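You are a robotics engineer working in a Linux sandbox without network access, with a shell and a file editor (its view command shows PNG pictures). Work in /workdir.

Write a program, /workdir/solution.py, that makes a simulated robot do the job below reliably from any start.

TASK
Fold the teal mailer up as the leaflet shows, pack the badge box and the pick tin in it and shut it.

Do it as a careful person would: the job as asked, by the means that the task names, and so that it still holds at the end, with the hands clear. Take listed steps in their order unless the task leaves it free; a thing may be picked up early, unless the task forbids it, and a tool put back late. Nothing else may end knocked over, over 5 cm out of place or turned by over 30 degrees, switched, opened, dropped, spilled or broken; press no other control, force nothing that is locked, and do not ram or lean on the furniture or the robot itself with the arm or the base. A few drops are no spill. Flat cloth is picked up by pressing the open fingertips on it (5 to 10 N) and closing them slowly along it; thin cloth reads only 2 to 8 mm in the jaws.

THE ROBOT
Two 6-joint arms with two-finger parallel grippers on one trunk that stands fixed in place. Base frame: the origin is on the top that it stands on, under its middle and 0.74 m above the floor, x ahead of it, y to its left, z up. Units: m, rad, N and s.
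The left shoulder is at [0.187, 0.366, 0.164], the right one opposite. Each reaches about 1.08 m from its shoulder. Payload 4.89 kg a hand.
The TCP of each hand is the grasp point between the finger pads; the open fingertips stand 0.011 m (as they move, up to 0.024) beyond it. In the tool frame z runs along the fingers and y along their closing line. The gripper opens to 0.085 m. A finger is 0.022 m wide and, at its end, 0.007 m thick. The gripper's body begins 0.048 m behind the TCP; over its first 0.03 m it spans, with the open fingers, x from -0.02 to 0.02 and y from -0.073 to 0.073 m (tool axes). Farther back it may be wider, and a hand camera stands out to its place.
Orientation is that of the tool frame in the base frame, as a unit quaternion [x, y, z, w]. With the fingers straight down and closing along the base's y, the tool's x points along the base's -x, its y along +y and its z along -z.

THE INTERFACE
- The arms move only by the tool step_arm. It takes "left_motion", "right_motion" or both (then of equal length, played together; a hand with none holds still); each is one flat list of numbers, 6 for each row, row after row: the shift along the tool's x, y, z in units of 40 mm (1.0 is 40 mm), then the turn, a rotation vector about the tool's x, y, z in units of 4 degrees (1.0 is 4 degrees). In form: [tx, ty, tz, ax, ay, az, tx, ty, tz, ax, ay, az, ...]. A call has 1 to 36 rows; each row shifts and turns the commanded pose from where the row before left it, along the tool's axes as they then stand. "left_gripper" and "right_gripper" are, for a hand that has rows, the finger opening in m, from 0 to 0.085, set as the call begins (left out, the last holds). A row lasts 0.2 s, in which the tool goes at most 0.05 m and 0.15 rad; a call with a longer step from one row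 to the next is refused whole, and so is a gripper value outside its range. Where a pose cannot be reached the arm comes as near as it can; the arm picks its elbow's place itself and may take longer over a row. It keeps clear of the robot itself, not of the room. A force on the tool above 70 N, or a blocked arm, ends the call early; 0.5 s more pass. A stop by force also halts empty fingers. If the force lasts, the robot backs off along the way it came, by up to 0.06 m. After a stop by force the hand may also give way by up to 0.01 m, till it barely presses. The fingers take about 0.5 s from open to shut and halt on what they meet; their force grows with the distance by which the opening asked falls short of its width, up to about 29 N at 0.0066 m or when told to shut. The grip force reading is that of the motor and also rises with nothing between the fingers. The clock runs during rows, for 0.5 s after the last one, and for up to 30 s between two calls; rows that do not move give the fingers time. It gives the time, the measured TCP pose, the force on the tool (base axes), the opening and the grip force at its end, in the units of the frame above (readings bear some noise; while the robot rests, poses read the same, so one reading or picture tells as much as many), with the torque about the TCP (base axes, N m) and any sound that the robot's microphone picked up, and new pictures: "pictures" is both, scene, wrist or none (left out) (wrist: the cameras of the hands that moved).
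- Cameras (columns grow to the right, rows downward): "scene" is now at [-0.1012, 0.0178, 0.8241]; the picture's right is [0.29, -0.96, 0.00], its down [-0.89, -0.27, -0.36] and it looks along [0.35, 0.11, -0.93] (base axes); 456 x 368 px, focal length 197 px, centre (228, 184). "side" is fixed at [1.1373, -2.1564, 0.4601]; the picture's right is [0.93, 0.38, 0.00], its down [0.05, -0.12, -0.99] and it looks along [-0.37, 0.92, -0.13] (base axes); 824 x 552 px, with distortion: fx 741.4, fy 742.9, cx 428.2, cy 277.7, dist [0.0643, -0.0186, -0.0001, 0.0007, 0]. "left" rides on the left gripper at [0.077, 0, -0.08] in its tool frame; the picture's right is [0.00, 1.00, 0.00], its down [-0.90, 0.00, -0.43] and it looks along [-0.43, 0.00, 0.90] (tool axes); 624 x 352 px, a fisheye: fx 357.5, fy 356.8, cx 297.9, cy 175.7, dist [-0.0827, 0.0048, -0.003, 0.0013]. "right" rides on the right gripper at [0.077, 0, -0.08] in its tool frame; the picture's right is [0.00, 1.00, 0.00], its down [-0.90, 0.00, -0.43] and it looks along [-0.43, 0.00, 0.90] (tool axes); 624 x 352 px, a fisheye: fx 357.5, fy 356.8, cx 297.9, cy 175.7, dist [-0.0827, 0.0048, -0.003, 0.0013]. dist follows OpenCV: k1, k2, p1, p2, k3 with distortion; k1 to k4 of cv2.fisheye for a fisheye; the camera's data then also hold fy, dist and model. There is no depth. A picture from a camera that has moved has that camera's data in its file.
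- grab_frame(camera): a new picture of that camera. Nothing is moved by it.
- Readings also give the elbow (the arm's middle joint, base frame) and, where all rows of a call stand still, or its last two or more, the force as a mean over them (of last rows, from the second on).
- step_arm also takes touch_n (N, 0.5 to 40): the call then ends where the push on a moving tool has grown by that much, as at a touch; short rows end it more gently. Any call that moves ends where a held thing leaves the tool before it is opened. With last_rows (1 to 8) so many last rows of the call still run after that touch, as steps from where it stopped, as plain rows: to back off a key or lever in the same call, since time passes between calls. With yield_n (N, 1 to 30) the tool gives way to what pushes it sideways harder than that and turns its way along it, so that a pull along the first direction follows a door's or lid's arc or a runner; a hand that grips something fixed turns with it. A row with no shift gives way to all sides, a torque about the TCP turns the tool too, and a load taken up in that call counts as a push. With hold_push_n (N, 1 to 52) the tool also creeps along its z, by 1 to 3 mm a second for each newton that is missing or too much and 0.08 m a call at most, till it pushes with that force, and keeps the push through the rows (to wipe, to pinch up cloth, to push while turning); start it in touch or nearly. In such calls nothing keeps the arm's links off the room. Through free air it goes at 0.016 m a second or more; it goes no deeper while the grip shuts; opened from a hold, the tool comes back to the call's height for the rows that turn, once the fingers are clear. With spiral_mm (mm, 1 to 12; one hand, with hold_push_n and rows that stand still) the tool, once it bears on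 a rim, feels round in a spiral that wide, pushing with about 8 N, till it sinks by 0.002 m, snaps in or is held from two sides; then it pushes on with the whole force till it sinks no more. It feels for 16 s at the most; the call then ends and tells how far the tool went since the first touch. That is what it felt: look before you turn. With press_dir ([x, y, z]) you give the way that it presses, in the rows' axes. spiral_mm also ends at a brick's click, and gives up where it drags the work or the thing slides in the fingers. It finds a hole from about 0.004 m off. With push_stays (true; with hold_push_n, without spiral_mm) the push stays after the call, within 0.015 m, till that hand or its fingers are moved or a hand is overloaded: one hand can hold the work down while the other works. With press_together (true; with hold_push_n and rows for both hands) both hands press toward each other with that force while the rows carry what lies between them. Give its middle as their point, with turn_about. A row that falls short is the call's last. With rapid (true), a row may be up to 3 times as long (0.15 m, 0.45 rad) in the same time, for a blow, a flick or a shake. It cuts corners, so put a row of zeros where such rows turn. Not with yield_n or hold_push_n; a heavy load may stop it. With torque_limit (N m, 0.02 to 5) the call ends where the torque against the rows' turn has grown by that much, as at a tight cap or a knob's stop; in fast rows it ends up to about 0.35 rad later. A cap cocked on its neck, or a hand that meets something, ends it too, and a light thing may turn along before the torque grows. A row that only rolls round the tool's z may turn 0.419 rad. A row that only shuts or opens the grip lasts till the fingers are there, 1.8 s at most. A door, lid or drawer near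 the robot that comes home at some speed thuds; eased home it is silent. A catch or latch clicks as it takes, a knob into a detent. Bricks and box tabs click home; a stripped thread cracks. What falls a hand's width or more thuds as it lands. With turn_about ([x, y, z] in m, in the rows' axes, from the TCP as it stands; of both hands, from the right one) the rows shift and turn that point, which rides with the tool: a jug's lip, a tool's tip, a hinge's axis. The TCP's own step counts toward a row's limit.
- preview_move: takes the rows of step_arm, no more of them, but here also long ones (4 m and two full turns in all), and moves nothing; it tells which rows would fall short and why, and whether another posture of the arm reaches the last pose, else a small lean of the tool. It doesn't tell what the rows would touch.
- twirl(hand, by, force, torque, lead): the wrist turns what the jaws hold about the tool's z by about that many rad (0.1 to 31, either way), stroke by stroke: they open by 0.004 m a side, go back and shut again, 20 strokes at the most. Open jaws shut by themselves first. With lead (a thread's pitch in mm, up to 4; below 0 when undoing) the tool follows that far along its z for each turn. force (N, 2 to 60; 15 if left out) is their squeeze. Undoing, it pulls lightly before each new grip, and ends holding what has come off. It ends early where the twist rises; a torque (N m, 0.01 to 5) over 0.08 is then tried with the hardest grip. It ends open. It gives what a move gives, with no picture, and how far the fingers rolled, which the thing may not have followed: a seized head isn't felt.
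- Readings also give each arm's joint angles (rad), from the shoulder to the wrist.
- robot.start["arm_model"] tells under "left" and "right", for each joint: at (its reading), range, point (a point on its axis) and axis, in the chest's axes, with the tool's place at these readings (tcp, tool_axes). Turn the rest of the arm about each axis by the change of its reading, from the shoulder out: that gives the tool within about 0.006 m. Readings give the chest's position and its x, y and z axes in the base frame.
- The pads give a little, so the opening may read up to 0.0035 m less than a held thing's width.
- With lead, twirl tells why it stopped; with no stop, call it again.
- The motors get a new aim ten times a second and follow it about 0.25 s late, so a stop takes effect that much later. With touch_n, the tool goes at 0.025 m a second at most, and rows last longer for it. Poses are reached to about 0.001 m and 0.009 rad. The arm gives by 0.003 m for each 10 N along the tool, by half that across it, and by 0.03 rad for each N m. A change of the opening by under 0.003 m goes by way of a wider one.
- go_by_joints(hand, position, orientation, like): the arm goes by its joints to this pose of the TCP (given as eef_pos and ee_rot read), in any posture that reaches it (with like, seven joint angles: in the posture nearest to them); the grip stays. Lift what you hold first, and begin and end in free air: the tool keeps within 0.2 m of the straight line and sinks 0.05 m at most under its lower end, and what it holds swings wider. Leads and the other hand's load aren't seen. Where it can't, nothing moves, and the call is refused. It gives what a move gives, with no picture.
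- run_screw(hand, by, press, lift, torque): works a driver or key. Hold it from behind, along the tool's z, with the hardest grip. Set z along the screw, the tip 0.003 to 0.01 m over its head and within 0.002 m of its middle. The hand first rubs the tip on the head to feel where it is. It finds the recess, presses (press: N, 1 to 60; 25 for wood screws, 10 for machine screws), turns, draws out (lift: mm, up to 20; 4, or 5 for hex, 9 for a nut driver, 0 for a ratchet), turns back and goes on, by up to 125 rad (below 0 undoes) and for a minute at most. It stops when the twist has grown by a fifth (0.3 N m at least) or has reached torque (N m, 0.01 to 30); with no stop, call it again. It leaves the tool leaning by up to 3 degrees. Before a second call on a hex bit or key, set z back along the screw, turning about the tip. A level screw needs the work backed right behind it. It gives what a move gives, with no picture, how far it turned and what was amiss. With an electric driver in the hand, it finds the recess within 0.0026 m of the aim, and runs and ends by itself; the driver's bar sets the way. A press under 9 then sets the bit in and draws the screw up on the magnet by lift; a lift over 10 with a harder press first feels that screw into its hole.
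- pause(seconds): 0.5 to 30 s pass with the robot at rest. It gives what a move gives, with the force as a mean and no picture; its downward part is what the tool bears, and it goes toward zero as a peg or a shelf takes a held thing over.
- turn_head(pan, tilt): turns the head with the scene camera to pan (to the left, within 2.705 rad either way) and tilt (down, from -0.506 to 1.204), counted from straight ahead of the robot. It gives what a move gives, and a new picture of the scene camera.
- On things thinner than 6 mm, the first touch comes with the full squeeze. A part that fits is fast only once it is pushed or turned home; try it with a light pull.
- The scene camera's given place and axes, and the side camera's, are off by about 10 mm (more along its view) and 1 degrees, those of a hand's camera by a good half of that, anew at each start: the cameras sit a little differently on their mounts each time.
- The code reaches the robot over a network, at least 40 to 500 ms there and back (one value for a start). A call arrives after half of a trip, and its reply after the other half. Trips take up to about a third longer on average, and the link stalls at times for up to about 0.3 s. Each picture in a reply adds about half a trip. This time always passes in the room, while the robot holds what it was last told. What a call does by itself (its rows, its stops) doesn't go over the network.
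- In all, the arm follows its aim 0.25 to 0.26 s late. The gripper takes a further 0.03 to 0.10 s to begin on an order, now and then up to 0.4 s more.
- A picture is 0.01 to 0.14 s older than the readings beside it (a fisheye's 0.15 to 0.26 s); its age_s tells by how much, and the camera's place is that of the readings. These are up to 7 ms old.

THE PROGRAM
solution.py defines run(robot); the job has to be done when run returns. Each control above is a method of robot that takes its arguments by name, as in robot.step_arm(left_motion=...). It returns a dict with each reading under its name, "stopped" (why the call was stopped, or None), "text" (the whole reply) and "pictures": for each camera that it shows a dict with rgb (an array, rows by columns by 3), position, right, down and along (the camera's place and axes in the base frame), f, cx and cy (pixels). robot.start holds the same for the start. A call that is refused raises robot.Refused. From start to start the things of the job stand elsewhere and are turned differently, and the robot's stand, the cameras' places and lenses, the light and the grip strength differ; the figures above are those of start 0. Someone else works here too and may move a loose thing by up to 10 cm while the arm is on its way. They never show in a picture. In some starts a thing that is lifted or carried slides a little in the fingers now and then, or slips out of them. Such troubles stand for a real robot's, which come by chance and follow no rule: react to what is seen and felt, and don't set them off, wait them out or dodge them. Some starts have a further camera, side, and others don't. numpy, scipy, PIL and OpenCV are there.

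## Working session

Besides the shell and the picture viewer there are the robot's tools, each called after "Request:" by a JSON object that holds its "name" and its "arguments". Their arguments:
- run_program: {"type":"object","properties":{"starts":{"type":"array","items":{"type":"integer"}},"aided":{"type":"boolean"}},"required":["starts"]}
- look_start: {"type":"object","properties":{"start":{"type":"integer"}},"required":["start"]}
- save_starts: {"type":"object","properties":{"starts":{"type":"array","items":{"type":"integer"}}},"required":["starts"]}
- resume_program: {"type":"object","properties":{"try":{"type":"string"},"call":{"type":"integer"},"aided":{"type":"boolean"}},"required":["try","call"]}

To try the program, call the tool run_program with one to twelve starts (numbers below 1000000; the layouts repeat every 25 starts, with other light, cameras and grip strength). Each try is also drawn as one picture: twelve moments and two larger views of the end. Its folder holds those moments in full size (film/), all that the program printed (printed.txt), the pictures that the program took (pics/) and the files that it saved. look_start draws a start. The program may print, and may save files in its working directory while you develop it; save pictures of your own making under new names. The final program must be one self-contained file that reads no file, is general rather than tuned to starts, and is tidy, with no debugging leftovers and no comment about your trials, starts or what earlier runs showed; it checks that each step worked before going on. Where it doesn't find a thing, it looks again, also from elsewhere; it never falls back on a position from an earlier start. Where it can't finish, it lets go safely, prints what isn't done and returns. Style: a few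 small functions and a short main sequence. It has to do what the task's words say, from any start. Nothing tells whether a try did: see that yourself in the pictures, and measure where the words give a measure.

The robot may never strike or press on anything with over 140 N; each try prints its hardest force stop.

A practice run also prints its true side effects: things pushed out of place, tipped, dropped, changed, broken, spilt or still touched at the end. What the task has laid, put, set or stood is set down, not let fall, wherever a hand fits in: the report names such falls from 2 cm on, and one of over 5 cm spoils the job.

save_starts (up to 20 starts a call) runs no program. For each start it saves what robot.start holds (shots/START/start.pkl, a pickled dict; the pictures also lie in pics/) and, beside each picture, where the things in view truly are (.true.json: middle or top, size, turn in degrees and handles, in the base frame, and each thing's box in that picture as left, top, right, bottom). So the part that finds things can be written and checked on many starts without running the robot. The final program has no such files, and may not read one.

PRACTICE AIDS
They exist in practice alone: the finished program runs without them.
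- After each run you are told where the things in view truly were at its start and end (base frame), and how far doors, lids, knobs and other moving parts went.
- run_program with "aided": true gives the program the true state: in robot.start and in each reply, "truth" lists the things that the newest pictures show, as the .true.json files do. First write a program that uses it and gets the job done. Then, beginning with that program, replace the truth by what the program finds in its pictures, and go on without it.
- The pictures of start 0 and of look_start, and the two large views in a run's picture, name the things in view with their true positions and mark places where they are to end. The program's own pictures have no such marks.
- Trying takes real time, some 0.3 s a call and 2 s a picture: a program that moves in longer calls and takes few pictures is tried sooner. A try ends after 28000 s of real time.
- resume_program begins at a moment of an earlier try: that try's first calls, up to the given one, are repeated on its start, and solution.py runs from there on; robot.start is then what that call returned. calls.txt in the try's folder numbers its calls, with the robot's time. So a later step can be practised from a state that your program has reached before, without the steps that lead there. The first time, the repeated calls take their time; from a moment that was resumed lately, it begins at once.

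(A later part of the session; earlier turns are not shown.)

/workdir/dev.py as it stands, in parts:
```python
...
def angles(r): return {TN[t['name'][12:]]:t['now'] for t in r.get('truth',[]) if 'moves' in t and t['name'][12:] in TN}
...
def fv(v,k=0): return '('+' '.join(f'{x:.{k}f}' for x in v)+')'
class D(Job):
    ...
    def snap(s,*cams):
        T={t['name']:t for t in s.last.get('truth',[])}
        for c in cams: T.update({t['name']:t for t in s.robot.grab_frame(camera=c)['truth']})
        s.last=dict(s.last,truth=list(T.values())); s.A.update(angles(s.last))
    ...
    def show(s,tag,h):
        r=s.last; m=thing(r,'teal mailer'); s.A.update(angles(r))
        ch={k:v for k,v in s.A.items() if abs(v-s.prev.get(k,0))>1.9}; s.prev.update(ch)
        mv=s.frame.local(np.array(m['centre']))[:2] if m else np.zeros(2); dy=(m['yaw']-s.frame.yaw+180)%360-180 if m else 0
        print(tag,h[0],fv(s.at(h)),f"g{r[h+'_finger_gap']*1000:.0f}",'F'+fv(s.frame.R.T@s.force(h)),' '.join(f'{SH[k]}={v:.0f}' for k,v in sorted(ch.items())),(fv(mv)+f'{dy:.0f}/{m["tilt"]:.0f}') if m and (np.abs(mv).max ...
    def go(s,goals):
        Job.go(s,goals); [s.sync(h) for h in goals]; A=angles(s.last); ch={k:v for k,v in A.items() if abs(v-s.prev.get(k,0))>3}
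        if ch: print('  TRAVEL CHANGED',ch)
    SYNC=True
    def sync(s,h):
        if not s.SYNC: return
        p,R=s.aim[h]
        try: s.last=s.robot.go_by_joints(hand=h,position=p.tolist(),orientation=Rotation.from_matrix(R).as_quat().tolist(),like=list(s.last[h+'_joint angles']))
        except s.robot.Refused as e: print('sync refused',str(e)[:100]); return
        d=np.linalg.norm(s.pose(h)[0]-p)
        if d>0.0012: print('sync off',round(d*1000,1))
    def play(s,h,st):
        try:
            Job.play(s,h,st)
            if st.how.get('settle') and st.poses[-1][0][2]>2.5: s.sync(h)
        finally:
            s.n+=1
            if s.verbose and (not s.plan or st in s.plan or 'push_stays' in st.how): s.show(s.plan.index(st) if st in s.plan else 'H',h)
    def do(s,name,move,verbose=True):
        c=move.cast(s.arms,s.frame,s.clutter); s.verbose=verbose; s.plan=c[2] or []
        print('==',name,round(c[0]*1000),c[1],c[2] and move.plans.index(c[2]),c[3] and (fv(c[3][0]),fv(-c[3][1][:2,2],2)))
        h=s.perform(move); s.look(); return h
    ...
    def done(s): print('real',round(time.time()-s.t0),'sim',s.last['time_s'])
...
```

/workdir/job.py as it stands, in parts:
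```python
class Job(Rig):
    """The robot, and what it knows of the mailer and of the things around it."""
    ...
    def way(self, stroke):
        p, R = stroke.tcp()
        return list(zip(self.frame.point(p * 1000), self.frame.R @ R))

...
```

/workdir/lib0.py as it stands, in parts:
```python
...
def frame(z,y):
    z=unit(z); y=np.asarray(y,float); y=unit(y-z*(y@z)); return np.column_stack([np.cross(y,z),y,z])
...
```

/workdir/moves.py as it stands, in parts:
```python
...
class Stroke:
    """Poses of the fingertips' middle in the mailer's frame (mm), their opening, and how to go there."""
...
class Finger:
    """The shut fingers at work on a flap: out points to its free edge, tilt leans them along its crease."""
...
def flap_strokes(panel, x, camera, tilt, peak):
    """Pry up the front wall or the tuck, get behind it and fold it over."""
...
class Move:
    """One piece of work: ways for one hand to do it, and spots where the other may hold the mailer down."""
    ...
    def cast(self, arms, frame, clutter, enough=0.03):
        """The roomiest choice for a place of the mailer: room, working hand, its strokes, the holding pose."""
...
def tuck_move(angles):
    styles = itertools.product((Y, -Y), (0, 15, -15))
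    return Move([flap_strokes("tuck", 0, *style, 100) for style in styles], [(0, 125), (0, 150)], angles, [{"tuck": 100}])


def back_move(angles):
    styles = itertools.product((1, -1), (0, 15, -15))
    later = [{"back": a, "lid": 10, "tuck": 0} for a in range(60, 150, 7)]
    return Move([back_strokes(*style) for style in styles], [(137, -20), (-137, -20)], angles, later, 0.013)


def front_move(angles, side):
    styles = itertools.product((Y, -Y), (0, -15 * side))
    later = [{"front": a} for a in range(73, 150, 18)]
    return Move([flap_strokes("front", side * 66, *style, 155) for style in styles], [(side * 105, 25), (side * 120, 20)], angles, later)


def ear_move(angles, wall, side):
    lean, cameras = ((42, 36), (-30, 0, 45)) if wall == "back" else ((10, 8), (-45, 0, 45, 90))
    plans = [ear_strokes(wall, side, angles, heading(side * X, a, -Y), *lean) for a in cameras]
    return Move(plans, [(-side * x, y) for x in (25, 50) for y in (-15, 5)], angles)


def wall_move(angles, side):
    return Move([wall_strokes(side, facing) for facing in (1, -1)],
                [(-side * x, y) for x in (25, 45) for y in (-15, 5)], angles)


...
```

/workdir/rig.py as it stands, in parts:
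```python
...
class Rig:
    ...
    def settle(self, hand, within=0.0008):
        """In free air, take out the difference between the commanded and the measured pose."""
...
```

View /workdir/runs/041_start4/film.png

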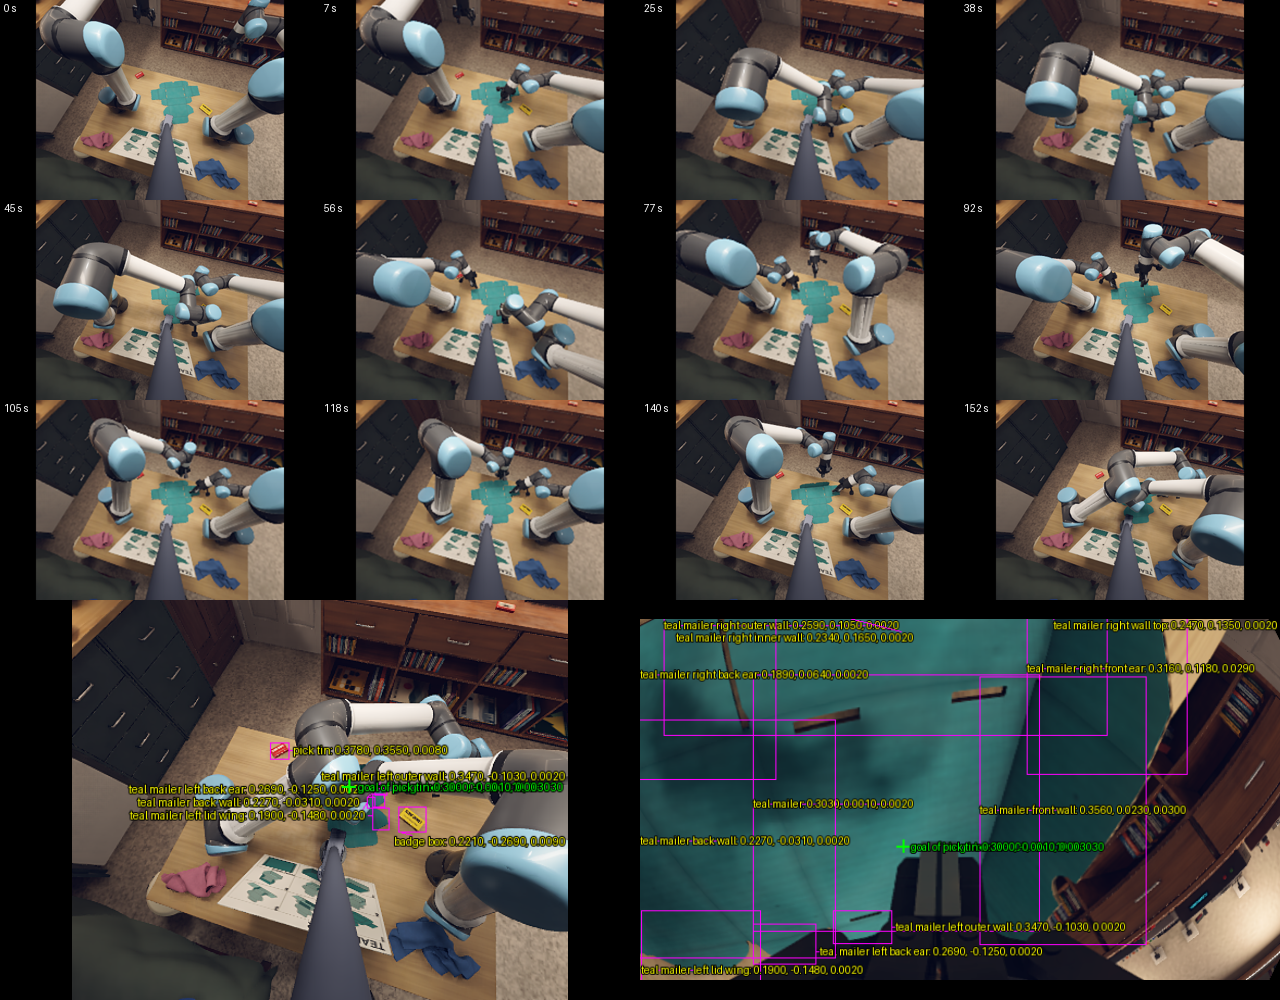

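```bash
cd /workdir; grep -A14 "== tuck" runs/03[4-8]*/printed.txt | cut -c1-150 | head -90
```

```text
runs/034_start4/printed.txt:== tuck 30 left 0 ('(0 125 3)', '(-0.00 -0.00)')
runs/034_start4/printed.txt-STUCK there is no clear way for the left arm
runs/034_start4/printed.txt-real 41 sim 27.4
--
runs/035_start4/printed.txt:== tuck 30 left 0 ('(0 125 3)', '(-0.00 -0.00)')
runs/035_start4/printed.txt-M (0.303 0.049) 72.0 tuck=18 t=43
runs/035_start4/printed.txt-== back 30 left 0 ('(-137 -20 6)', '(-0.29 0.00)')
runs/035_start4/printed.txt-H r (-136 -21 5) g0 F(-5 6 42)  
runs/035_start4/printed.txt-0 l (0 285 3) g0 F(1 0 -0)  
runs/035_start4/printed.txt-1 l (1 239 86) g0 F(-0 3 1) B=12 lid=13 tuck=36 
runs/035_start4/printed.txt-2 l (-0 31 37) g0 F(-0 1 2) B=129 lid=17 
runs/035_start4/printed.txt-3 l (0 18 32) g0 F(-1 3 7) B=142 eB+=-12 eB-=-12 (1 -7)-2/0
runs/035_start4/printed.txt-4 l (0 187 63) g0 F(1 1 -0) B=106 eB+=-1 eB-=-1 tuck=19 (1 -7)-2/0
runs/035_start4/printed.txt-M (0.310 0.048) 70.1 B=75 lid=17 tuck=19 t=73
runs/035_start4/printed.txt-== front 30 right 1 ('(105 25 9)', '(0.54 -0.00)')
runs/035_start4/printed.txt-H l (105 25 8) g0 F(-4 10 44)  
runs/035_start4/printed.txt-0 r (66 -128 4) g0 F(0 -0 0)  
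runs/035_start4/printed.txt-1 r (66 -125 3) g0 F(-0 0 -1)  
runs/035_start4/printed.txt-2 r (67 -123 3) g0 F(0 -1 -1)  
--
runs/036_start4/printed.txt:== tuck 30 left 0 ('(0 125 3)', '(-0.00 -0.00)')
runs/036_start4/printed.txt-M (0.303 0.049) 72.0 tuck=17 t=40
runs/036_start4/printed.txt-== back 30 left 0 ('(-137 -20 6)', '(-0.29 0.00)')
runs/036_start4/printed.txt-H r (-136 -21 5) g0 F(-5 5 41)  
runs/036_start4/printed.txt-0 l (0 286 3) g0 F(-0 -1 0)  
runs/036_start4/printed.txt-1 l (-0 238 88) g0 F(1 2 0) B=11 lid=13 tuck=37 
runs/036_start4/printed.txt-2 l (2 27 45) g0 F(2 -8 25) B=33 lid=141 tuck=19 w+=-3 w-=-4 
runs/036_start4/printed.txt-3 l (1 10 28) g0 F(3 -12 24) B=63 lid=143 tuck=-22 w+=-12 w-=-17 
runs/036_start4/printed.txt-4 l (1 13 26) g0 F(3 -6 20) B=61 lid=146 tuck=-26 w+=-25 w-=-29 
runs/036_start4/printed.txt-5 l (2 185 66) g0 F(-1 1 -0) B=28 lid=90 tuck=-4 w+=-11 w-=-13 
runs/036_start4/printed.txt-M (0.303 0.049) 71.8 B=29 lid=90 tuck=-4 w+=-11 w-=-13 t=82
runs/036_start4/printed.txt-== front 30 right 0 ('(120 20 10)', '(0.54 -0.00)')
runs/036_start4/printed.txt-H l (121 19 7) g0 F(-4 8 39)  
runs/036_start4/printed.txt-0 r (66 -128 3) g0 F(-0 0 -1)  
runs/036_start4/printed.txt-1 r (66 -124 1) g0 F(0 -0 1)  
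--
runs/037_start4/printed.txt:== tuck 30 left 0 ('(0 125 7)', '(-0.21 -0.21)')
runs/037_start4/printed.txt-M (0.303 0.048) 71.9 tuck=46 t=54
runs/037_start4/printed.txt-== back 30 left 0 ('(-137 -20 6)', '(-0.29 0.00)')
runs/037_start4/printed.txt-H r (-137 -21 5) g0 F(-6 7 41)  
runs/037_start4/printed.txt-0 l (-0 232 8) g56 F(1 1 -2)  
runs/037_start4/printed.txt-1 l (-0 223 5) g38 F(-0 1 2) tuck=57 
runs/037_start4/printed.txt-2 l (0 214 4) g20 F(-0 3 1) tuck=77 
runs/037_start4/printed.txt-3 l (-0 213 4) g3 F(-2 -3 0) tuck=89 
runs/037_start4/printed.txt-4 l (0 -86 88) g3 F(-1 1 0) B=138 eB-=-4 lid=15 tuck=-21 w-=-4 (1 -2)-1/0
runs/037_start4/printed.txt-5 l (0 -86 88) g3 F(-2 1 1)  (1 -2)-1/0
runs/037_start4/printed.txt-6 l (-0 68 164) g3 F(0 -0 0) B=80 eB-=-1 lid=5 tuck=17 w-=5 (1 -2)-1/1
runs/037_start4/printed.txt-7 l (-1 53 236) g40 F(-0 -1 -1) tuck=6 (1 -2)-1/0
runs/037_start4/printed.txt-M (0.305 0.048) 71.3 B=80 lid=4 tuck=6 w-=5 t=100
runs/037_start4/printed.txt-== front 30 right 0 ('(120 20 10)', '(0.54 -0.00)')
runs/037_start4/printed.txt-M (0.304 0.050) 70.8 B=80 F=73 lid=4 tuck=6 w-=5 t=134
--
runs/038_start4/printed.txt:== tuck 30 left 0 ('(0 125 7)', '(-0.21 -0.21)')
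runs/038_start4/printed.txt-M (0.302 0.048) 72.0 tuck=46 t=54
runs/038_start4/printed.txt-== back 30 left 0 ('(-137 -20 10)', '(-0.39 -0.39)')
runs/038_start4/printed.txt-H r (-137 -19 7) g0 F(-4 9 42)  
runs/038_start4/printed.txt-0 l (0 232 8) g56 F(0 -0 1)  
runs/038_start4/printed.txt-1 l (1 221 4) g39 F(-0 2 0) tuck=58 
runs/038_start4/printed.txt-2 l (1 213 5) g20 F(-0 1 1) tuck=78 
runs/038_start4/printed.txt-3 l (1 213 5) g3 F(-0 -1 1) tuck=89 
runs/038_start4/printed.txt-4 l (1 -86 89) g3 F(2 -1 3) B=137 eB-=-4 lid=17 tuck=-22 
runs/038_start4/printed.txt-5 l (1 -86 89) g3 F(2 -2 1)  
runs/038_start4/printed.txt-6 l (1 42 166) g3 F(3 1 5) B=88 eB-=-1 lid=8 tuck=11 
runs/038_start4/printed.txt-7 l (-0 42 164) g40 F(-0 1 0) B=85 tuck=6 
runs/038_start4/printed.txt-8 l (3 53 236) g40 F(-0 -1 -1) B=81 lid=6 
runs/038_start4/printed.txt-M (0.304 0.047) 72.0 B=80 lid=6 tuck=6 t=114
runs/038_start4/printed.txt-== front 30 right 1 ('(120 20 9)', '(0.54 -0.00)')
```

```bash
cd /workdir; python3 - <<'E'
s=open('dev.py').read()
s=s.replace('''        Job.go(s,goals); [s.sync(h) for h in goals];''','''        Job.go(s,goals); [s.sync(h) for h in goals]; s.wrist and s.snap(list(goals)[0]);''')
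s=s.replace("    SYNC=True\n","    SYNC=True; wrist=False\n")
s+='''
import os,re
START=int((re.findall(r'start(\\d+)',os.getcwd()) or [4])[0]); V=START//25
'''
open('dev.py','w').write(s)
E
cat > solution.py <<'E'
exec(open('/workdir/dev.py').read())
def run(robot):
  x=D(robot); x.wrist=True; x.SYNC=V!=1
  try:
    m=tuck_move(x.angles)
    m.plans=[p[:7] for p in m.plans]
    x.do('tuck',m)
  except Stuck as e: print('STUCK',e)
  x.done()
E
```

```text
(no output)
```

Request:
{"name": "run_program", "arguments": {"starts": [4,29], "aided": true}}

```text
start 4: the program ran to its end; ended at 39 s after 26 calls; force stops 0; side effects: none; picture: runs/042_start4/film.png
truly, at the start (base frame, m): teal mailer middle [0.301, 0.001, 0.002], turned 112.0 degrees; badge box middle [0.221, -0.269, 0.009], turned -117.0 degrees; teal mailer inside top [0.297, 0.0, 0.003], turned 112.0 degrees; pick tin middle [0.378, 0.355, 0.008], turned -39.0 degrees; teal mailer left inner wall middle [0.369, -0.163, 0.002], turned to 0.0 degrees (shut 90.0, open 0.0); teal mailer left front ear middle [0.415, -0.063, 0.002], turned to -0.0 degrees (shut 90.0, open 0.0); teal mailer left wall top middle [0.357, -0.133, 0.002], turned to 0.0 degrees (shut 90.0, open 0.0); teal mailer left outer wall middle [0.344, -0.103, 0.002], turned to -0.0 degrees (shut 90.0, open 0.0); teal mailer left back ear middle [0.266, -0.124, 0.002], turned to 0.0 degrees (shut 90.0, open 0.0); teal mailer front wall middle [0.377, 0.033, 0.002], turned to 0.0 degrees (shut 90.0, open 0.0)
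truly, at the end (base frame, m): teal mailer middle [0.304, 0.002, 0.002], turned 112.0 degrees; badge box middle [0.221, -0.269, 0.009], turned -117.0 degrees; teal mailer inside top [0.3, 0.0, 0.003], turned 112.0 degrees; pick tin middle [0.378, 0.355, 0.008], turned -39.0 degrees; teal mailer tuck flap middle [0.084, -0.088, 0.01], turned to 19.9 degrees (shut 90.0, open 0.0); teal mailer back wall middle [0.228, -0.029, 0.002], turned to -0.1 degrees (shut 90.0, open 0.0); teal mailer lid middle [0.153, -0.06, 0.002], turned to 0.1 degrees (shut 90.0, open 0.0); teal mailer left back ear middle [0.268, -0.124, 0.002], turned to 0.3 degrees (shut 90.0, open 0.0); teal mailer left lid wing middle [0.189, -0.147, 0.002], turned to 0.7 degrees (shut 90.0, open 0.0); teal mailer right back ear middle [0.19, 0.066, 0.002], turned to 0.3 degrees (shut 90.0, open 0.0); teal mailer right lid wing middle [0.117, 0.026, 0.002], turned to 0.3 degrees (shut 90.0, open 0.0); teal mailer left outer wall middle [0.347, -0.103, 0.002], turned to 0.0 degrees (shut 90.0, open 0.0); teal mailer left wall top middle [0.359, -0.133, 0.002], turned to -0.0 degrees (shut 90.0, open 0.0); teal mailer right outer wall middle [0.261, 0.106, 0.002], turned to 0.0 degrees (shut 90.0, open 0.0); teal mailer left inner wall middle [0.371, -0.163, 0.002], turned to -0.0 degrees (shut 90.0, open 0.0); teal mailer front wall middle [0.379, 0.033, 0.002], turned to -0.0 degrees (shut 90.0, open 0.0)
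truly, parts that move: teal mailer left inner wall turns from 90 (shut) to 0 (open) degrees: 0 at the start, 0 to 0 on the way, -0 at the end; teal mailer left front ear turns from 90 (shut) to 0 (open) degrees: -0 at the start, -0 to -0 on the way, -0 at the end; teal mailer left wall top turns from 90 (shut) to 0 (open) degrees: 0 at the start, 0 to 0 on the way, -0 at the end; teal mailer left outer wall turns from 90 (shut) to 0 (open) degrees: -0 at the start, -0 to -0 on the way, 0 at the end; teal mailer left back ear turns from 90 (shut) to 0 (open) degrees: 0 at the start, 0 to 0.3 on the way, 0.3 at the end; teal mailer front wall turns from 90 (shut) to 0 (open) degrees: 0 at the start, 0 to 0 on the way, -0 at the end; teal mailer back wall turns from 90 (shut) to 0 (open) degrees: -0 at the start, -0.1 to -0 on the way, -0.1 at the end; teal mailer lid turns from 90 (shut) to 0 (open) degrees: -0 at the start, -0 to 0.2 on the way, 0.1 at the end
M (0.301 0.001) 112.3  t=0
== tuck 10 left 1 ('(0 125 10)', '(-0.39 -0.39)')
H r (0 124 7) g0 F(-0 6 39)  
0 l (0 283 4) g0 F(0 0 -0)  
1 l (0 280 3) g0 F(0 0 0)  
2 l (0 277 3) g0 F(-0 1 -0)  
3 l (0 275 4) g0 F(1 15 0)  (0 -2)-0/0
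4 l (0 255 42) g0 F(2 8 4) tuck=49 (0 -2)-0/0
5 l (1 287 35) g0 F(1 -1 -0) tuck=20 (0 -2)-0/0
6 l (0 285 4) g0 F(0 -0 0)  (0 -2)-0/0
M (0.304 0.002) 112.3 tuck=20 t=38
real 49 sim 38.3

start 29: the program ran to its end; ended at 28 s after 18 calls; force stops 0; side effects: none; picture: runs/042_start29/film.png
truly, at the start (base frame, m): teal mailer middle [0.301, 0.001, 0.002], turned 112.0 degrees; badge box middle [0.221, -0.269, 0.009], turned -117.0 degrees; teal mailer inside top [0.297, 0.0, 0.003], turned 112.0 degrees; pick tin middle [0.378, 0.355, 0.008], turned -39.0 degrees; teal mailer left front ear middle [0.415, -0.063, 0.002], turned to -0.0 degrees (shut 90.0, open 0.0); teal mailer left inner wall middle [0.369, -0.163, 0.002], turned to 0.0 degrees (shut 90.0, open 0.0); teal mailer left wall top middle [0.357, -0.133, 0.002], turned to 0.0 degrees (shut 90.0, open 0.0); teal mailer left outer wall middle [0.344, -0.103, 0.002], turned to -0.0 degrees (shut 90.0, open 0.0); teal mailer front wall middle [0.377, 0.033, 0.002], turned to 0.0 degrees (shut 90.0, open 0.0); teal mailer left back ear middle [0.266, -0.124, 0.002], turned to 0.0 degrees (shut 90.0, open 0.0); teal mailer back wall middle [0.225, -0.03, 0.002], turned to -0.0 degrees (shut 90.0, open 0.0); teal mailer right front ear middle [0.336, 0.127, 0.002], turned to -0.0 degrees (shut 90.0, open 0.0); teal mailer left lid wing middle [0.186, -0.147, 0.002], turned to 0.0 degrees (shut 90.0, open 0.0); teal mailer right outer wall middle [0.258, 0.106, 0.002], turned to -0.0 degrees (shut 90.0, open 0.0)
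truly, at the end (base frame, m): teal mailer middle [0.305, 0.001, 0.002], turned 112.0 degrees; badge box middle [0.221, -0.269, 0.009], turned -117.0 degrees; teal mailer inside top [0.301, 0.0, 0.003], turned 112.0 degrees; pick tin middle [0.378, 0.355, 0.008], turned -39.0 degrees; teal mailer tuck flap middle [0.085, -0.089, 0.01], turned to 18.8 degrees (shut 90.0, open 0.0); teal mailer back wall middle [0.229, -0.03, 0.002], turned to -0.0 degrees (shut 90.0, open 0.0); teal mailer lid middle [0.154, -0.061, 0.002], turned to 0.0 degrees (shut 90.0, open 0.0); teal mailer left back ear middle [0.269, -0.125, 0.002], turned to 0.3 degrees (shut 90.0, open 0.0); teal mailer left lid wing middle [0.19, -0.147, 0.002], turned to 0.7 degrees (shut 90.0, open 0.0); teal mailer right back ear middle [0.191, 0.066, 0.002], turned to 0.2 degrees (shut 90.0, open 0.0); teal mailer right lid wing middle [0.118, 0.026, 0.002], turned to 0.3 degrees (shut 90.0, open 0.0); teal mailer left outer wall middle [0.348, -0.103, 0.002], turned to 0.0 degrees (shut 90.0, open 0.0); teal mailer left wall top middle [0.36, -0.133, 0.002], turned to -0.0 degrees (shut 90.0, open 0.0); teal mailer right outer wall middle [0.261, 0.106, 0.002], turned to 0.0 degrees (shut 90.0, open 0.0); teal mailer left inner wall middle [0.373, -0.163, 0.002], turned to -0.0 degrees (shut 90.0, open 0.0); teal mailer front wall middle [0.38, 0.033, 0.002], turned to -0.0 degrees (shut 90.0, open 0.0)
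truly, parts that move: teal mailer left front ear turns from 90 (shut) to 0 (open) degrees: -0 at the start, -0 to -0 on the way, -0 at the end; teal mailer left inner wall turns from 90 (shut) to 0 (open) degrees: 0 at the start, 0 to 0 on the way, -0 at the end; teal mailer left wall top turns from 90 (shut) to 0 (open) degrees: 0 at the start, 0 to 0 on the way, -0 at the end; teal mailer left outer wall turns from 90 (shut) to 0 (open) degrees: -0 at the start, -0 to -0 on the way, 0 at the end; teal mailer front wall turns from 90 (shut) to 0 (open) degrees: 0 at the start, 0 to 0 on the way, -0 at the end; teal mailer left back ear turns from 90 (shut) to 0 (open) degrees: 0 at the start, 0 to 0.3 on the way, 0.3 at the end; teal mailer back wall turns from 90 (shut) to 0 (open) degrees: -0 at the start, -0.1 to -0 on the way, -0 at the end; teal mailer right front ear turns from 90 (shut) to 0 (open) degrees: -0 at the start, -0 to -0 on the way, -0 at the end
M (0.301 0.001) 112.4  t=0
== tuck 10 left 1 ('(0 125 10)', '(-0.39 -0.39)')
H r (0 124 7) g0 F(-1 9 39)  
0 l (-0 283 5) g0 F(0 -0 0)  
1 l (0 280 2) g0 F(-0 0 -0)  
2 l (0 277 2) g0 F(1 1 0)  
3 l (0 274 3) g0 F(1 15 -0)  (-0 -3)-0/0
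4 l (0 256 40) g0 F(1 7 3) tuck=47 (1 -3)-0/0
5 l (-0 285 35) g0 F(-0 -0 -1) tuck=19 (1 -3)-0/0
6 l (0 285 4) g0 F(-0 0 0)  (1 -3)-0/0
M (0.305 0.001) 112.3 tuck=19 t=28
real 35 sim 27.5
```

```bash
cd /workdir; python3 - <<'E'
from PIL import Image
ims=[Image.open(f'runs/041_start4/film/{n}.png') for n in('04_45s','05_56s','06_77s','07_92s')]
print(ims[0].size)
W=Image.new('RGB',(1280,1000))
for i,im in enumerate(ims):
    w,h=im.size; c=im.crop((int(w*.38),int(h*.33),int(w*.78),int(h*.72))).resize((640,500),Image.LANCZOS); W.paste(c,(i%2*640,i//2*500))
W.save('tmp/s.png')
E
sed -n 40,50p runs/041_start4/calls.txt
```

```text
(640, 400)
40 68.4 s step_arm
41 69.9 s step_arm
42 76.5 s step_arm
43 87.1 s pause
44 89.3 s step_arm
45 91.0 s step_arm
46 92.0 s step_arm
47 92.1 s grab_frame
48 95.8 s step_arm
49 98.0 s step_arm
50 98.9 s go_by_joints
```

View /workdir/tmp/s.png

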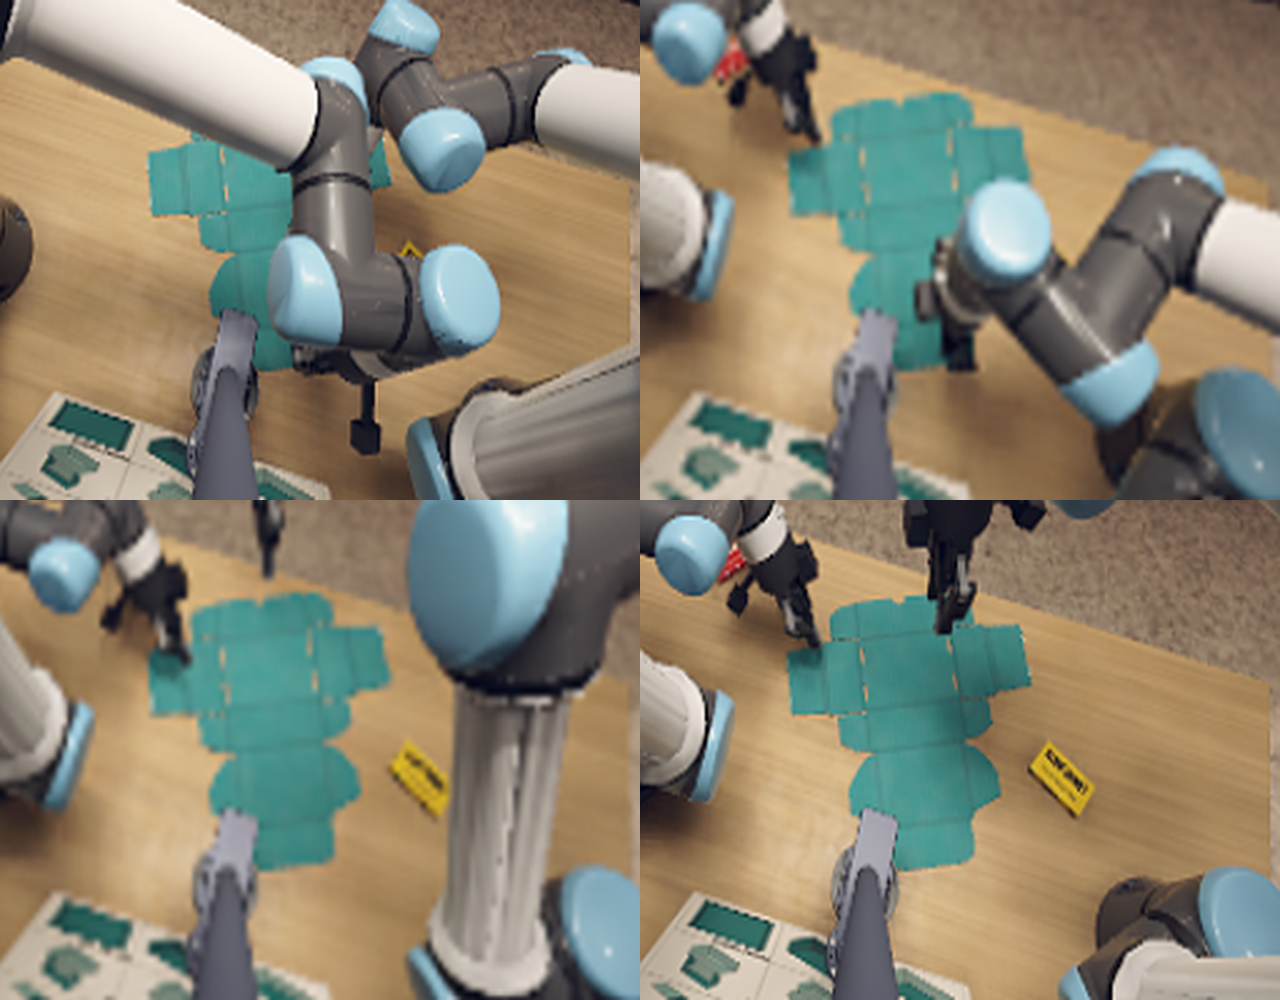

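```bash
cd /workdir; cat > solution.py <<'E'
exec(open('/workdir/dev.py').read())
def run(robot):
  x=D(robot); x.wrist=True
  try:
    for i in range(3):
        x.do('tuck',tuck_move(x.angles),i>0)
        if x.angles.get('tuck',0)>30: break
    x.do('back',back_move(x.angles),False)
    x.wrist=False
    for i in range(3):
        x.do('front',front_move(x.angles,-1),i>0)
        if x.angles.get('front',0)>30: break
    x.do('eb-',ear_move(x.angles,'back',-1),False)
    x.do('ef-',ear_move(x.angles,'front',-1),False)
    x.do('w-',wall_move(x.angles,-1))
  except Stuck as e: print('STUCK',e)
  x.done()
E
```

```text
(no output)
```

Request:
{"name": "run_program", "arguments": {"starts": [4], "aided": true}}

```text
start 4: the program ran to its end; ended at 236 s after 141 calls; force stops 0; side effects: mailer left inner is still touched; picture: runs/043_start4/film.png
truly, at the start (base frame, m): teal mailer middle [0.301, 0.001, 0.002], turned 112.0 degrees; badge box middle [0.221, -0.269, 0.009], turned -117.0 degrees; teal mailer inside top [0.297, 0.0, 0.003], turned 112.0 degrees; pick tin middle [0.378, 0.355, 0.008], turned -39.0 degrees; teal mailer left inner wall middle [0.369, -0.163, 0.002], turned to 0.0 degrees (shut 90.0, open 0.0); teal mailer left front ear middle [0.415, -0.063, 0.002], turned to -0.0 degrees (shut 90.0, open 0.0); teal mailer left wall top middle [0.357, -0.133, 0.002], turned to 0.0 degrees (shut 90.0, open 0.0); teal mailer left outer wall middle [0.344, -0.103, 0.002], turned to -0.0 degrees (shut 90.0, open 0.0); teal mailer left back ear middle [0.266, -0.124, 0.002], turned to 0.0 degrees (shut 90.0, open 0.0); teal mailer front wall middle [0.377, 0.033, 0.002], turned to 0.0 degrees (shut 90.0, open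 0.0)
truly, at the end (base frame, m): teal mailer middle [0.306, 0.001, 0.002], turned 113.0 degrees; badge box middle [0.221, -0.269, 0.009], turned -117.0 degrees; teal mailer inside top [0.302, -0.001, 0.003], turned 113.0 degrees; pick tin middle [0.378, 0.355, 0.008], turned -39.0 degrees; teal mailer left inner wall middle [0.334, -0.065, 0.08], turned to 27.4 degrees (shut 90.0, open 0.0); teal mailer left wall top middle [0.344, -0.089, 0.061], turned to 45.3 degrees (shut 90.0, open 0.0); teal mailer right front ear middle [0.325, 0.121, 0.027], turned to -0.8 degrees (shut 90.0, open 0.0); teal mailer right outer wall middle [0.262, 0.105, 0.002], turned to 0.2 degrees (shut 90.0, open 0.0); teal mailer left lid wing middle [0.258, -0.121, 0.105], turned to 0.6 degrees (shut 90.0, open 0.0); teal mailer left back ear middle [0.299, -0.092, 0.036], turned to 82.0 degrees (shut 90.0, open 0.0); teal mailer front wall middle [0.365, 0.026, 0.028], turned to 66.3 degrees (shut 90.0, open 0.0); teal mailer left outer wall middle [0.341, -0.083, 0.03], turned to 74.2 degrees (shut 90.0, open 0.0); teal mailer right back ear middle [0.207, 0.071, 0.027], turned to -1.2 degrees (shut 90.0, open 0.0); teal mailer right wall top middle [0.249, 0.135, 0.002], turned to -0.5 degrees (shut 90.0, open 0.0); teal mailer left front ear middle [0.377, -0.058, 0.036], turned to 86.2 degrees (shut 90.0, open 0.0); teal mailer back wall middle [0.246, -0.024, 0.029], turned to 66.5 degrees (shut 90.0, open 0.0)
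truly, parts that move: teal mailer left inner wall turns from 90 (shut) to 0 (open) degrees: 0 at the start, 0 to 51 on the way, 27.4 at the end; teal mailer left front ear turns from 90 (shut) to 0 (open) degrees: -0 at the start, -5.5 to 163.8 on the way, 86.2 at the end; teal mailer left wall top turns from 90 (shut) to 0 (open) degrees: 0 at the start, -0.9 to 68.2 on the way, 45.3 at the end; teal mailer left outer wall turns from 90 (shut) to 0 (open) degrees: -0 at the start, -0.2 to 99.6 on the way, 74.2 at the end; teal mailer left back ear turns from 90 (shut) to 0 (open) degrees: 0 at the start, -1.3 to 154.8 on the way, 82 at the end; teal mailer front wall turns from 90 (shut) to 0 (open) degrees: 0 at the start, 0 to 138.7 on the way, 66.3 at the end; teal mailer back wall turns from 90 (shut) to 0 (open) degrees: -0 at the start, -0.2 to 136.8 on the way, 66.5 at the end; teal mailer lid turns from 90 (shut) to 0 (open) degrees: -0 at the start, -0 to 17.6 on the way, 6.1 at the end
M (0.301 0.001) 112.3  t=0
== tuck 10 left 1 ('(0 125 10)', '(-0.39 -0.39)')
M (0.305 0.001) 112.3 tuck=45 t=45
== back 30 right 3 ('(137 -20 10)', '(0.39 -0.39)')
M (0.306 0.003) 112.3 B=78 lid=6 tuck=6 t=93
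== front 30 left 0 ('(-120 20 10)', '(-0.54 0.00)')
M (0.305 0.000) 113.0 B=78 F=81 lid=6 tuck=6 t=143
== eb- 30 right 0 ('(50 -15 3)', '(-0.00 -0.00)')
M (0.305 0.000) 113.0 B=72 eB-=81 F=69 lid=6 tuck=6 t=164
== ef- 18 right 0 ('(25 -15 6)', '(0.29 -0.00)')
M (0.305 -0.000) 113.0 B=72 eB-=81 F=72 eF-=86 lid=6 tuck=6 t=183
== w- 30 right 0 ('(45 -15 6)', '(0.29 -0.00)')
H l (44 -15 5) g0 F(7 5 42)  
0 r (-223 -0 4) g0 F(-1 1 0)  
1 r (-221 0 2) g0 F(-1 -0 -0)  
2 r (-217 -1 2) g0 F(0 -1 0)  
3 r (-217 -0 2) g0 F(-17 1 1)  
4 r (-186 -1 53) g0 F(-3 3 4) i-=51 t-=12 
5 r (-228 -0 34) g0 F(-1 0 -0) i-=21 t-=-1 
6 r (-226 0 4) g0 F(-0 1 0)  
7 r (-188 -0 37) g0 F(-0 -0 0) i-=36 o-=8 t-=7 
8 r (-118 -1 57) g0 F(-1 0 0) i-=25 o-=64 t-=3 
9 r (-136 -0 44) g45 F(-2 1 0)  
10 r (-72 -1 63) g47 F(-3 0 2) B=70 eB-=125 eF-=125 i-=30 o-=100 t-=9 
11 r (-63 30 46) g51 F(-1 2 7) B=67 eB-=112 F=68 eF-=113 i-=44 t-=52 
12 r (-68 30 42) g45 F(-6 6 18) eB-=102 eF-=102 i-=40 o-=92 t-=64 
13 r (-72 30 38) g44 F(-2 6 15) eB-=98 eF-=98 i-=38 o-=90 t-=67 
14 r (-76 30 35) g44 F(-0 8 17) eB-=88 eF-=89 i-=45 o-=86 
15 r (-78 29 36) g41 F(6 8 24)  
16 r (-78 29 37) g38 F(-0 3 12) i-=42 (-0 -2)0/0
17 r (-79 31 97) g31 F(-0 -0 1) eB-=82 eF-=86 i-=26 o-=73 t-=43 
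M (0.306 0.001) 113.0 B=66 eB-=82 F=66 eF-=86 i-=27 lid=6 o-=74 t-=45 tuck=6 t=235
real 432 sim 235.4
```

```bash
cd /workdir; grep -n "grab_frame" runs/043_start4/calls.txt | tail -4; ls runs/043_start4/film runs/043_start4/pics | head -40; sed -n '108,141p' runs/043_start4/calls.txt | tr '\n' ';'
```

```text
79:79 143.5 s grab_frame
91:91 163.9 s grab_frame
105:105 183.4 s grab_frame
141:141 235.5 s grab_frame
runs/043_start4/film:
00_0s.png
01_13s.png
02_31s.png
03_51s.png
04_68s.png
05_93s.png
06_110s.png
07_140s.png
08_160s.png
09_183s.png
10_218s.png
11_236s.png

runs/043_start4/pics:
000_left.json
000_left.png
000_right.json
000_right.png
000_scene.json
000_scene.png
000_side.json
000_side.png
001_scene.json
001_scene.png
008_left.json
008_left.png
035_scene.json
035_scene.png
042_right.json
042_right.png
063_scene.json
063_scene.png
098_scene.json
098_scene.png
112_scene.json
112_scene.png
128_scene.json
128_scene.png
168_scene.json
108 187.2 s go_by_joints;109 188.1 s go_by_joints;110 189.1 s step_arm;111 189.9 s go_by_joints;112 191.6 s step_arm;113 192.8 s step_arm;114 193.6 s step_arm;115 194.4 s go_by_joints;116 195.7 s step_arm;117 196.5 s step_arm;118 197.3 s step_arm;119 199.6 s step_arm;120 201.2 s step_arm;121 205.8 s step_arm;122 207.1 s step_arm;123 208.3 s step_arm;124 209.1 s step_arm;125 209.9 s step_arm;126 210.7 s go_by_joints;127 213.4 s step_arm;128 217.8 s step_arm;129 218.8 s step_arm;130 222.2 s step_arm;131 224.6 s step_arm;132 225.6 s step_arm;133 226.7 s step_arm;134 227.7 s step_arm;135 228.9 s step_arm;136 229.8 s step_arm;137 231.5 s step_arm;138 233.2 s step_arm;139 234.4 s step_arm;140 235.4 s step_arm;141 235.5 s grab_frame;
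```

View /workdir/runs/043_start4/film.png

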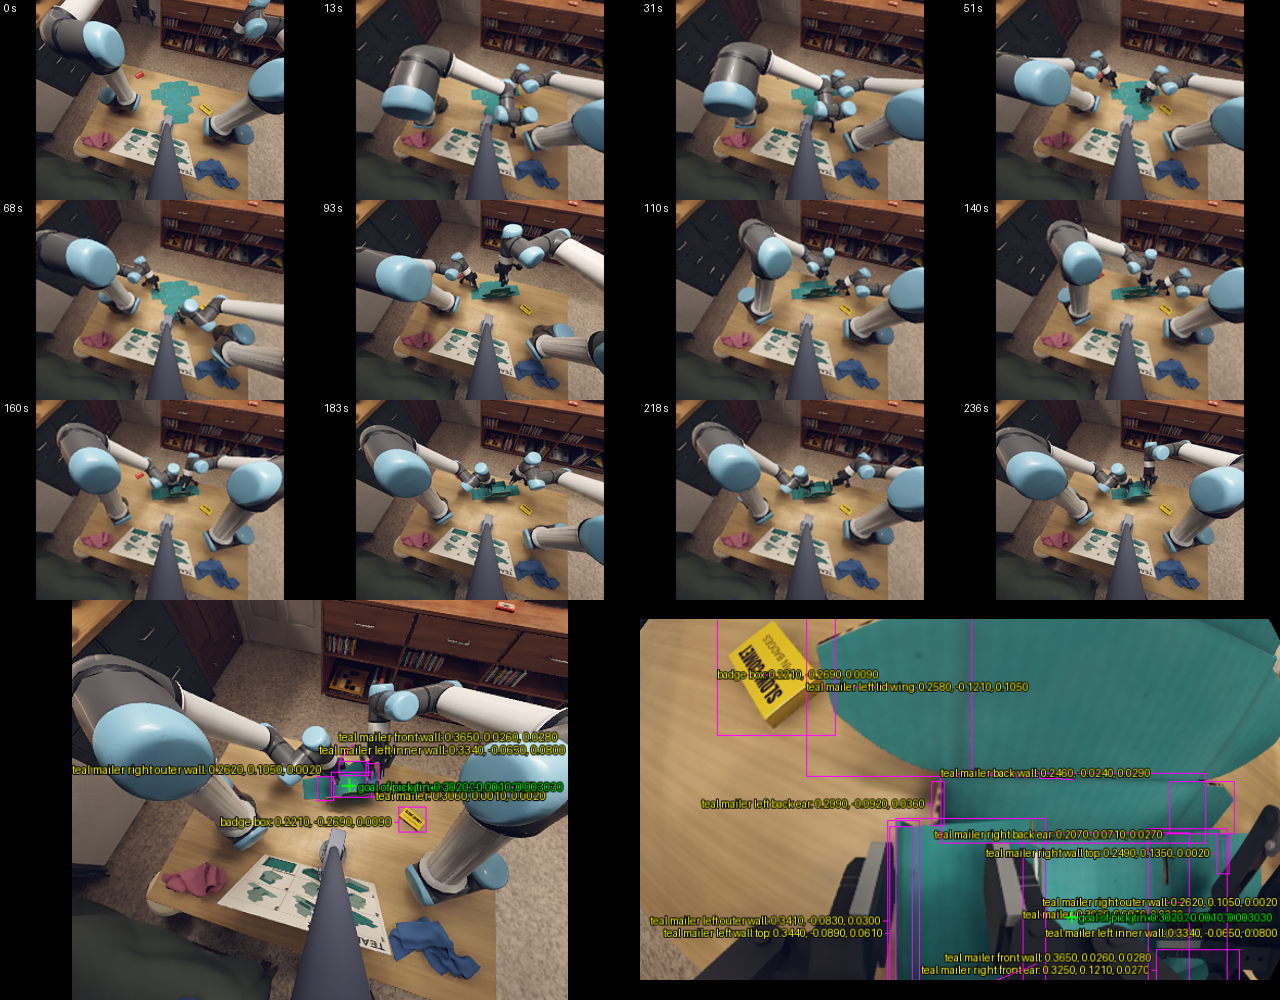

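```bash
cd /workdir; python3 - <<'E'
s=open('dev.py').read()
s=s.replace('''            s.n+=1
''','''            s.n+=1
            if st in s.plan and s.plan.index(st) in s.shots:
                for c in s.shotcams: cv2.imwrite(f'shot{s.plan.index(st):02d}{c}.png',s.robot.grab_frame(camera=c)['pictures'][c]['rgb'][...,::-1])
                s.robot.grab_frame(camera='scene')
''')
s=s.replace("wrist=False\n","wrist=False; shots=(); shotcams=('left','right')\n",1)
s+="""A43={'front':72,'back':72,'lid':6,'tuck':6,'front ear-':86,'back ear-':81}
"""
open('dev.py','w').write(s)
E
cat > solution.py <<'E'
exec(open('/workdir/dev.py').read())
def run(robot):
  x=D(robot,A43); x.shots=(9,10,11,13,15)
  try:
    x.do('w-',wall_move(x.angles,-1))
  except Stuck as e: print('STUCK',e)
  x.done()
E
```

```text
(no output)
```

Request:
{"name": "resume_program", "arguments": {"try": "043_start4", "call": 104, "aided": true}}

```text
start 4: the program ran to its end; ended at 237 s after 37 calls; force stops 0; side effects: mailer is still touched; mailer left inner is still touched; picture: runs/044_start4/film.png
truly, at the start (base frame, m): teal mailer middle [0.301, 0.001, 0.002], turned 112.0 degrees; badge box middle [0.221, -0.269, 0.009], turned -117.0 degrees; teal mailer inside top [0.297, 0.0, 0.003], turned 112.0 degrees; pick tin middle [0.378, 0.355, 0.008], turned -39.0 degrees; teal mailer left inner wall middle [0.369, -0.163, 0.002], turned to 0.0 degrees (shut 90.0, open 0.0); teal mailer left front ear middle [0.415, -0.063, 0.002], turned to -0.0 degrees (shut 90.0, open 0.0); teal mailer left wall top middle [0.357, -0.133, 0.002], turned to 0.0 degrees (shut 90.0, open 0.0); teal mailer left outer wall middle [0.344, -0.103, 0.002], turned to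 -0.0 degrees (shut 90.0, open 0.0); teal mailer left back ear middle [0.266, -0.124, 0.002], turned to 0.0 degrees (shut 90.0, open 0.0); teal mailer front wall middle [0.377, 0.033, 0.002], turned to 0.0 degrees (shut 90.0, open 0.0)
truly, at the end (base frame, m): teal mailer middle [0.303, 0.004, 0.002], turned 113.0 degrees; badge box middle [0.221, -0.269, 0.009], turned -117.0 degrees; teal mailer inside top [0.3, 0.003, 0.003], turned 113.0 degrees; pick tin middle [0.378, 0.355, 0.008], turned -39.0 degrees; teal mailer left wall top middle [0.329, -0.058, 0.061], turned to 47.6 degrees (shut 90.0, open 0.0); teal mailer left inner wall middle [0.318, -0.031, 0.051], turned to 52.9 degrees (shut 90.0, open 0.0); teal mailer left outer wall middle [0.333, -0.066, 0.031], turned to 102.6 degrees (shut 90.0, open 0.0); teal mailer left front ear middle [0.373, -0.038, 0.035], turned to 128.7 degrees (shut 90.0, open 0.0); teal mailer right outer wall middle [0.259, 0.108, 0.002], turned to 0.9 degrees (shut 90.0, open 0.0); teal mailer back wall middle [0.228, -0.028, 0.002], turned to 0.2 degrees (shut 90.0, open 0.0); teal mailer right back ear middle [0.189, 0.068, 0.002], turned to 0.2 degrees (shut 90.0, open 0.0); teal mailer front wall middle [0.363, 0.029, 0.028], turned to 65.9 degrees (shut 90.0, open 0.0); teal mailer right front ear middle [0.323, 0.124, 0.027], turned to -0.9 degrees (shut 90.0, open 0.0); teal mailer right wall top middle [0.247, 0.139, 0.002], turned to -0.3 degrees (shut 90.0, open 0.0); teal mailer left back ear middle [0.269, -0.122, 0.002], turned to 0.7 degrees (shut 90.0, open 0.0); teal mailer right inner wall middle [0.234, 0.168, 0.003], turned to 0.6 degrees (shut 90.0, open 0.0)
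truly, parts that move: teal mailer left inner wall turns from 90 (shut) to 0 (open) degrees: 0 at the start, 0 to 54.3 on the way, 52.9 at the end; teal mailer left front ear turns from 90 (shut) to 0 (open) degrees: -0 at the start, -5.2 to 165.1 on the way, 128.7 at the end; teal mailer left wall top turns from 90 (shut) to 0 (open) degrees: 0 at the start, -0.8 to 47.6 on the way, 47.6 at the end; teal mailer left outer wall turns from 90 (shut) to 0 (open) degrees: -0 at the start, -0.2 to 105.1 on the way, 102.6 at the end; teal mailer left back ear turns from 90 (shut) to 0 (open) degrees: 0 at the start, 0 to 0.8 on the way, 0.7 at the end; teal mailer front wall turns from 90 (shut) to 0 (open) degrees: 0 at the start, 0 to 138.2 on the way, 65.9 at the end; teal mailer back wall turns from 90 (shut) to 0 (open) degrees: -0 at the start, -0.1 to 0.2 on the way, 0.2 at the end; teal mailer lid turns from 90 (shut) to 0 (open) degrees: -0 at the start, -0.2 to 0.2 on the way, -0.2 at the end
M (0.304 0.000) 112.9 F=71 eF-=87 lid=6 tuck=6 t=182
== w- 30 left 1 ('(45 5 7)', '(0.00 0.54)')
  TRAVEL CHANGED {'lid': -0.0}
H r (45 5 3) g0 F(-6 5 42) lid=-0 
0 l (-223 0 4) g0 F(1 -0 -0)  
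1 l (-221 -0 2) g0 F(-0 -0 -0)  
2 l (-217 0 3) g0 F(0 -0 1)  
3 l (-216 -0 4) g0 F(-15 -0 1)  
4 l (-181 0 54) g0 F(-3 -1 4) i-=54 t-=12 
5 l (-228 1 33) g0 F(-1 0 0) i-=23 t-=-1 
6 l (-226 -1 3) g0 F(1 -0 0)  
7 l (-189 -0 38) g0 F(-1 1 0) i-=37 o-=7 t-=6 
8 l (-119 1 57) g0 F(-0 -1 0) i-=30 o-=60 t-=4 (4 -0)0/0
9 l (-136 0 44) g45 F(-1 0 1) i-=26 o-=62 (4 -0)0/0
10 l (-72 -0 62) g45 F(-2 0 1) F=69 eF-=146 i-=32 o-=105 t-=7 (4 -0)0/0
11 l (-64 22 59) g45 F(-1 -1 4) F=66 eF-=129 i-=53 o-=103 t-=48 (4 -0)0/0
STUCK the left hand stopped in row 8 (left hand): the force on the tool changed by as much as was asked; the c
real 107 sim 236.7
```

```bash
cd /workdir; cat > solution.py <<'E'
exec(open('/workdir/dev.py').read())
def run(robot):
  x=D(robot); x.SYNC=False; x.verbose=False
  m=tuck_move(x.angles); m.plans=m.plans[:3]; m.keys=m.keys[:3]
  tilt=(15,0)[V%2]
  m2=Move([flap_strokes('tuck',0,c,t,100) for c in (Y,-Y) for t in {tilt,-tilt}],[(0,125),(0,150)],{}, [{'tuck':30}])
  room,h,plan,hold=m2.cast(x.arms,x.frame,x.clutter); print(room,h,m2.plans.index(plan)); o=HANDS[h=='left']
  R0=plan[0].poses[0][1]; p,R=hold
  x.go({h:(x.way(plan[0])[0],0),o:(x.way(Stroke([(p-40*R[:,2],R)]))[0],0)})
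  x.play(o,Stroke([(p-14*R[:,2],R),(p+3*UP,R)],step=0.03,settle=True))
  x.play(o,Stroke([(p+3*UP,R)]*5,hold_push_n=50,push_stays=True,press_dir=-UP))
  x.snap(h)
  f=Finger(Y,Y); f.upright=R0; f.half=np.abs(Y@R0[:,:2])@[11,6.5]; f.rise=np.abs(R0[2,:2])@[11,6.5]
  def at(pt): return (np.array(pt,float)+f.half*Y+f.rise*UP,R0)
  edge=lambda a: on('tuck',{'tuck':a},[0,266,-1.5])
  for rep in range(2):
   for force in (16,22):
    for z0 in (0.3,1.0,1.7):
      try:
        x.play(h,Stroke([at((0,274,25)),at((0,274,5)),at((0,270,z0))],step=0.02)); x.settle(h,0.0004)
        x.play(h,Stroke([at((0,255,z0))],step=0.0007,touch_n=3,feel=True)); a=x.at(h)-at((0,0,0))[0]
        x.play(h,Stroke([at((0,266,0))]*5,hold_push_n=force,press_dir=-Y,relative=True)); b=x.at(h)-at((0,0,0))[0]; fb=x.frame.R.T@x.force(h); tb=angles(x.last).get('tuck')
        x.play(h,Stroke([at(edge(t)) for t in range(0,10,3)],hold_push_n=force,press_dir=-Y,relative=True)); c=x.at(h)-at((0,0,0))[0]; fc=x.frame.R.T@x.force(h)
        print(force,z0,'touch',fv(a[1:],1),'press',fv(b[1:],1),fv(fb[1:]),tb,'lift',fv(c[1:],1),fv(fc[1:]),angles(x.last).get('tuck'))
        x.play(h,Stroke([at((0,c[1]+8,c[2])),at((0,276,25))],step=0.02))
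      except Stuck as e:
        print(force,z0,'STUCK',e); x.play(h,Stroke([at((0,276,25))],step=0.02))
  x.done()
E
```

```text
(no output)
```

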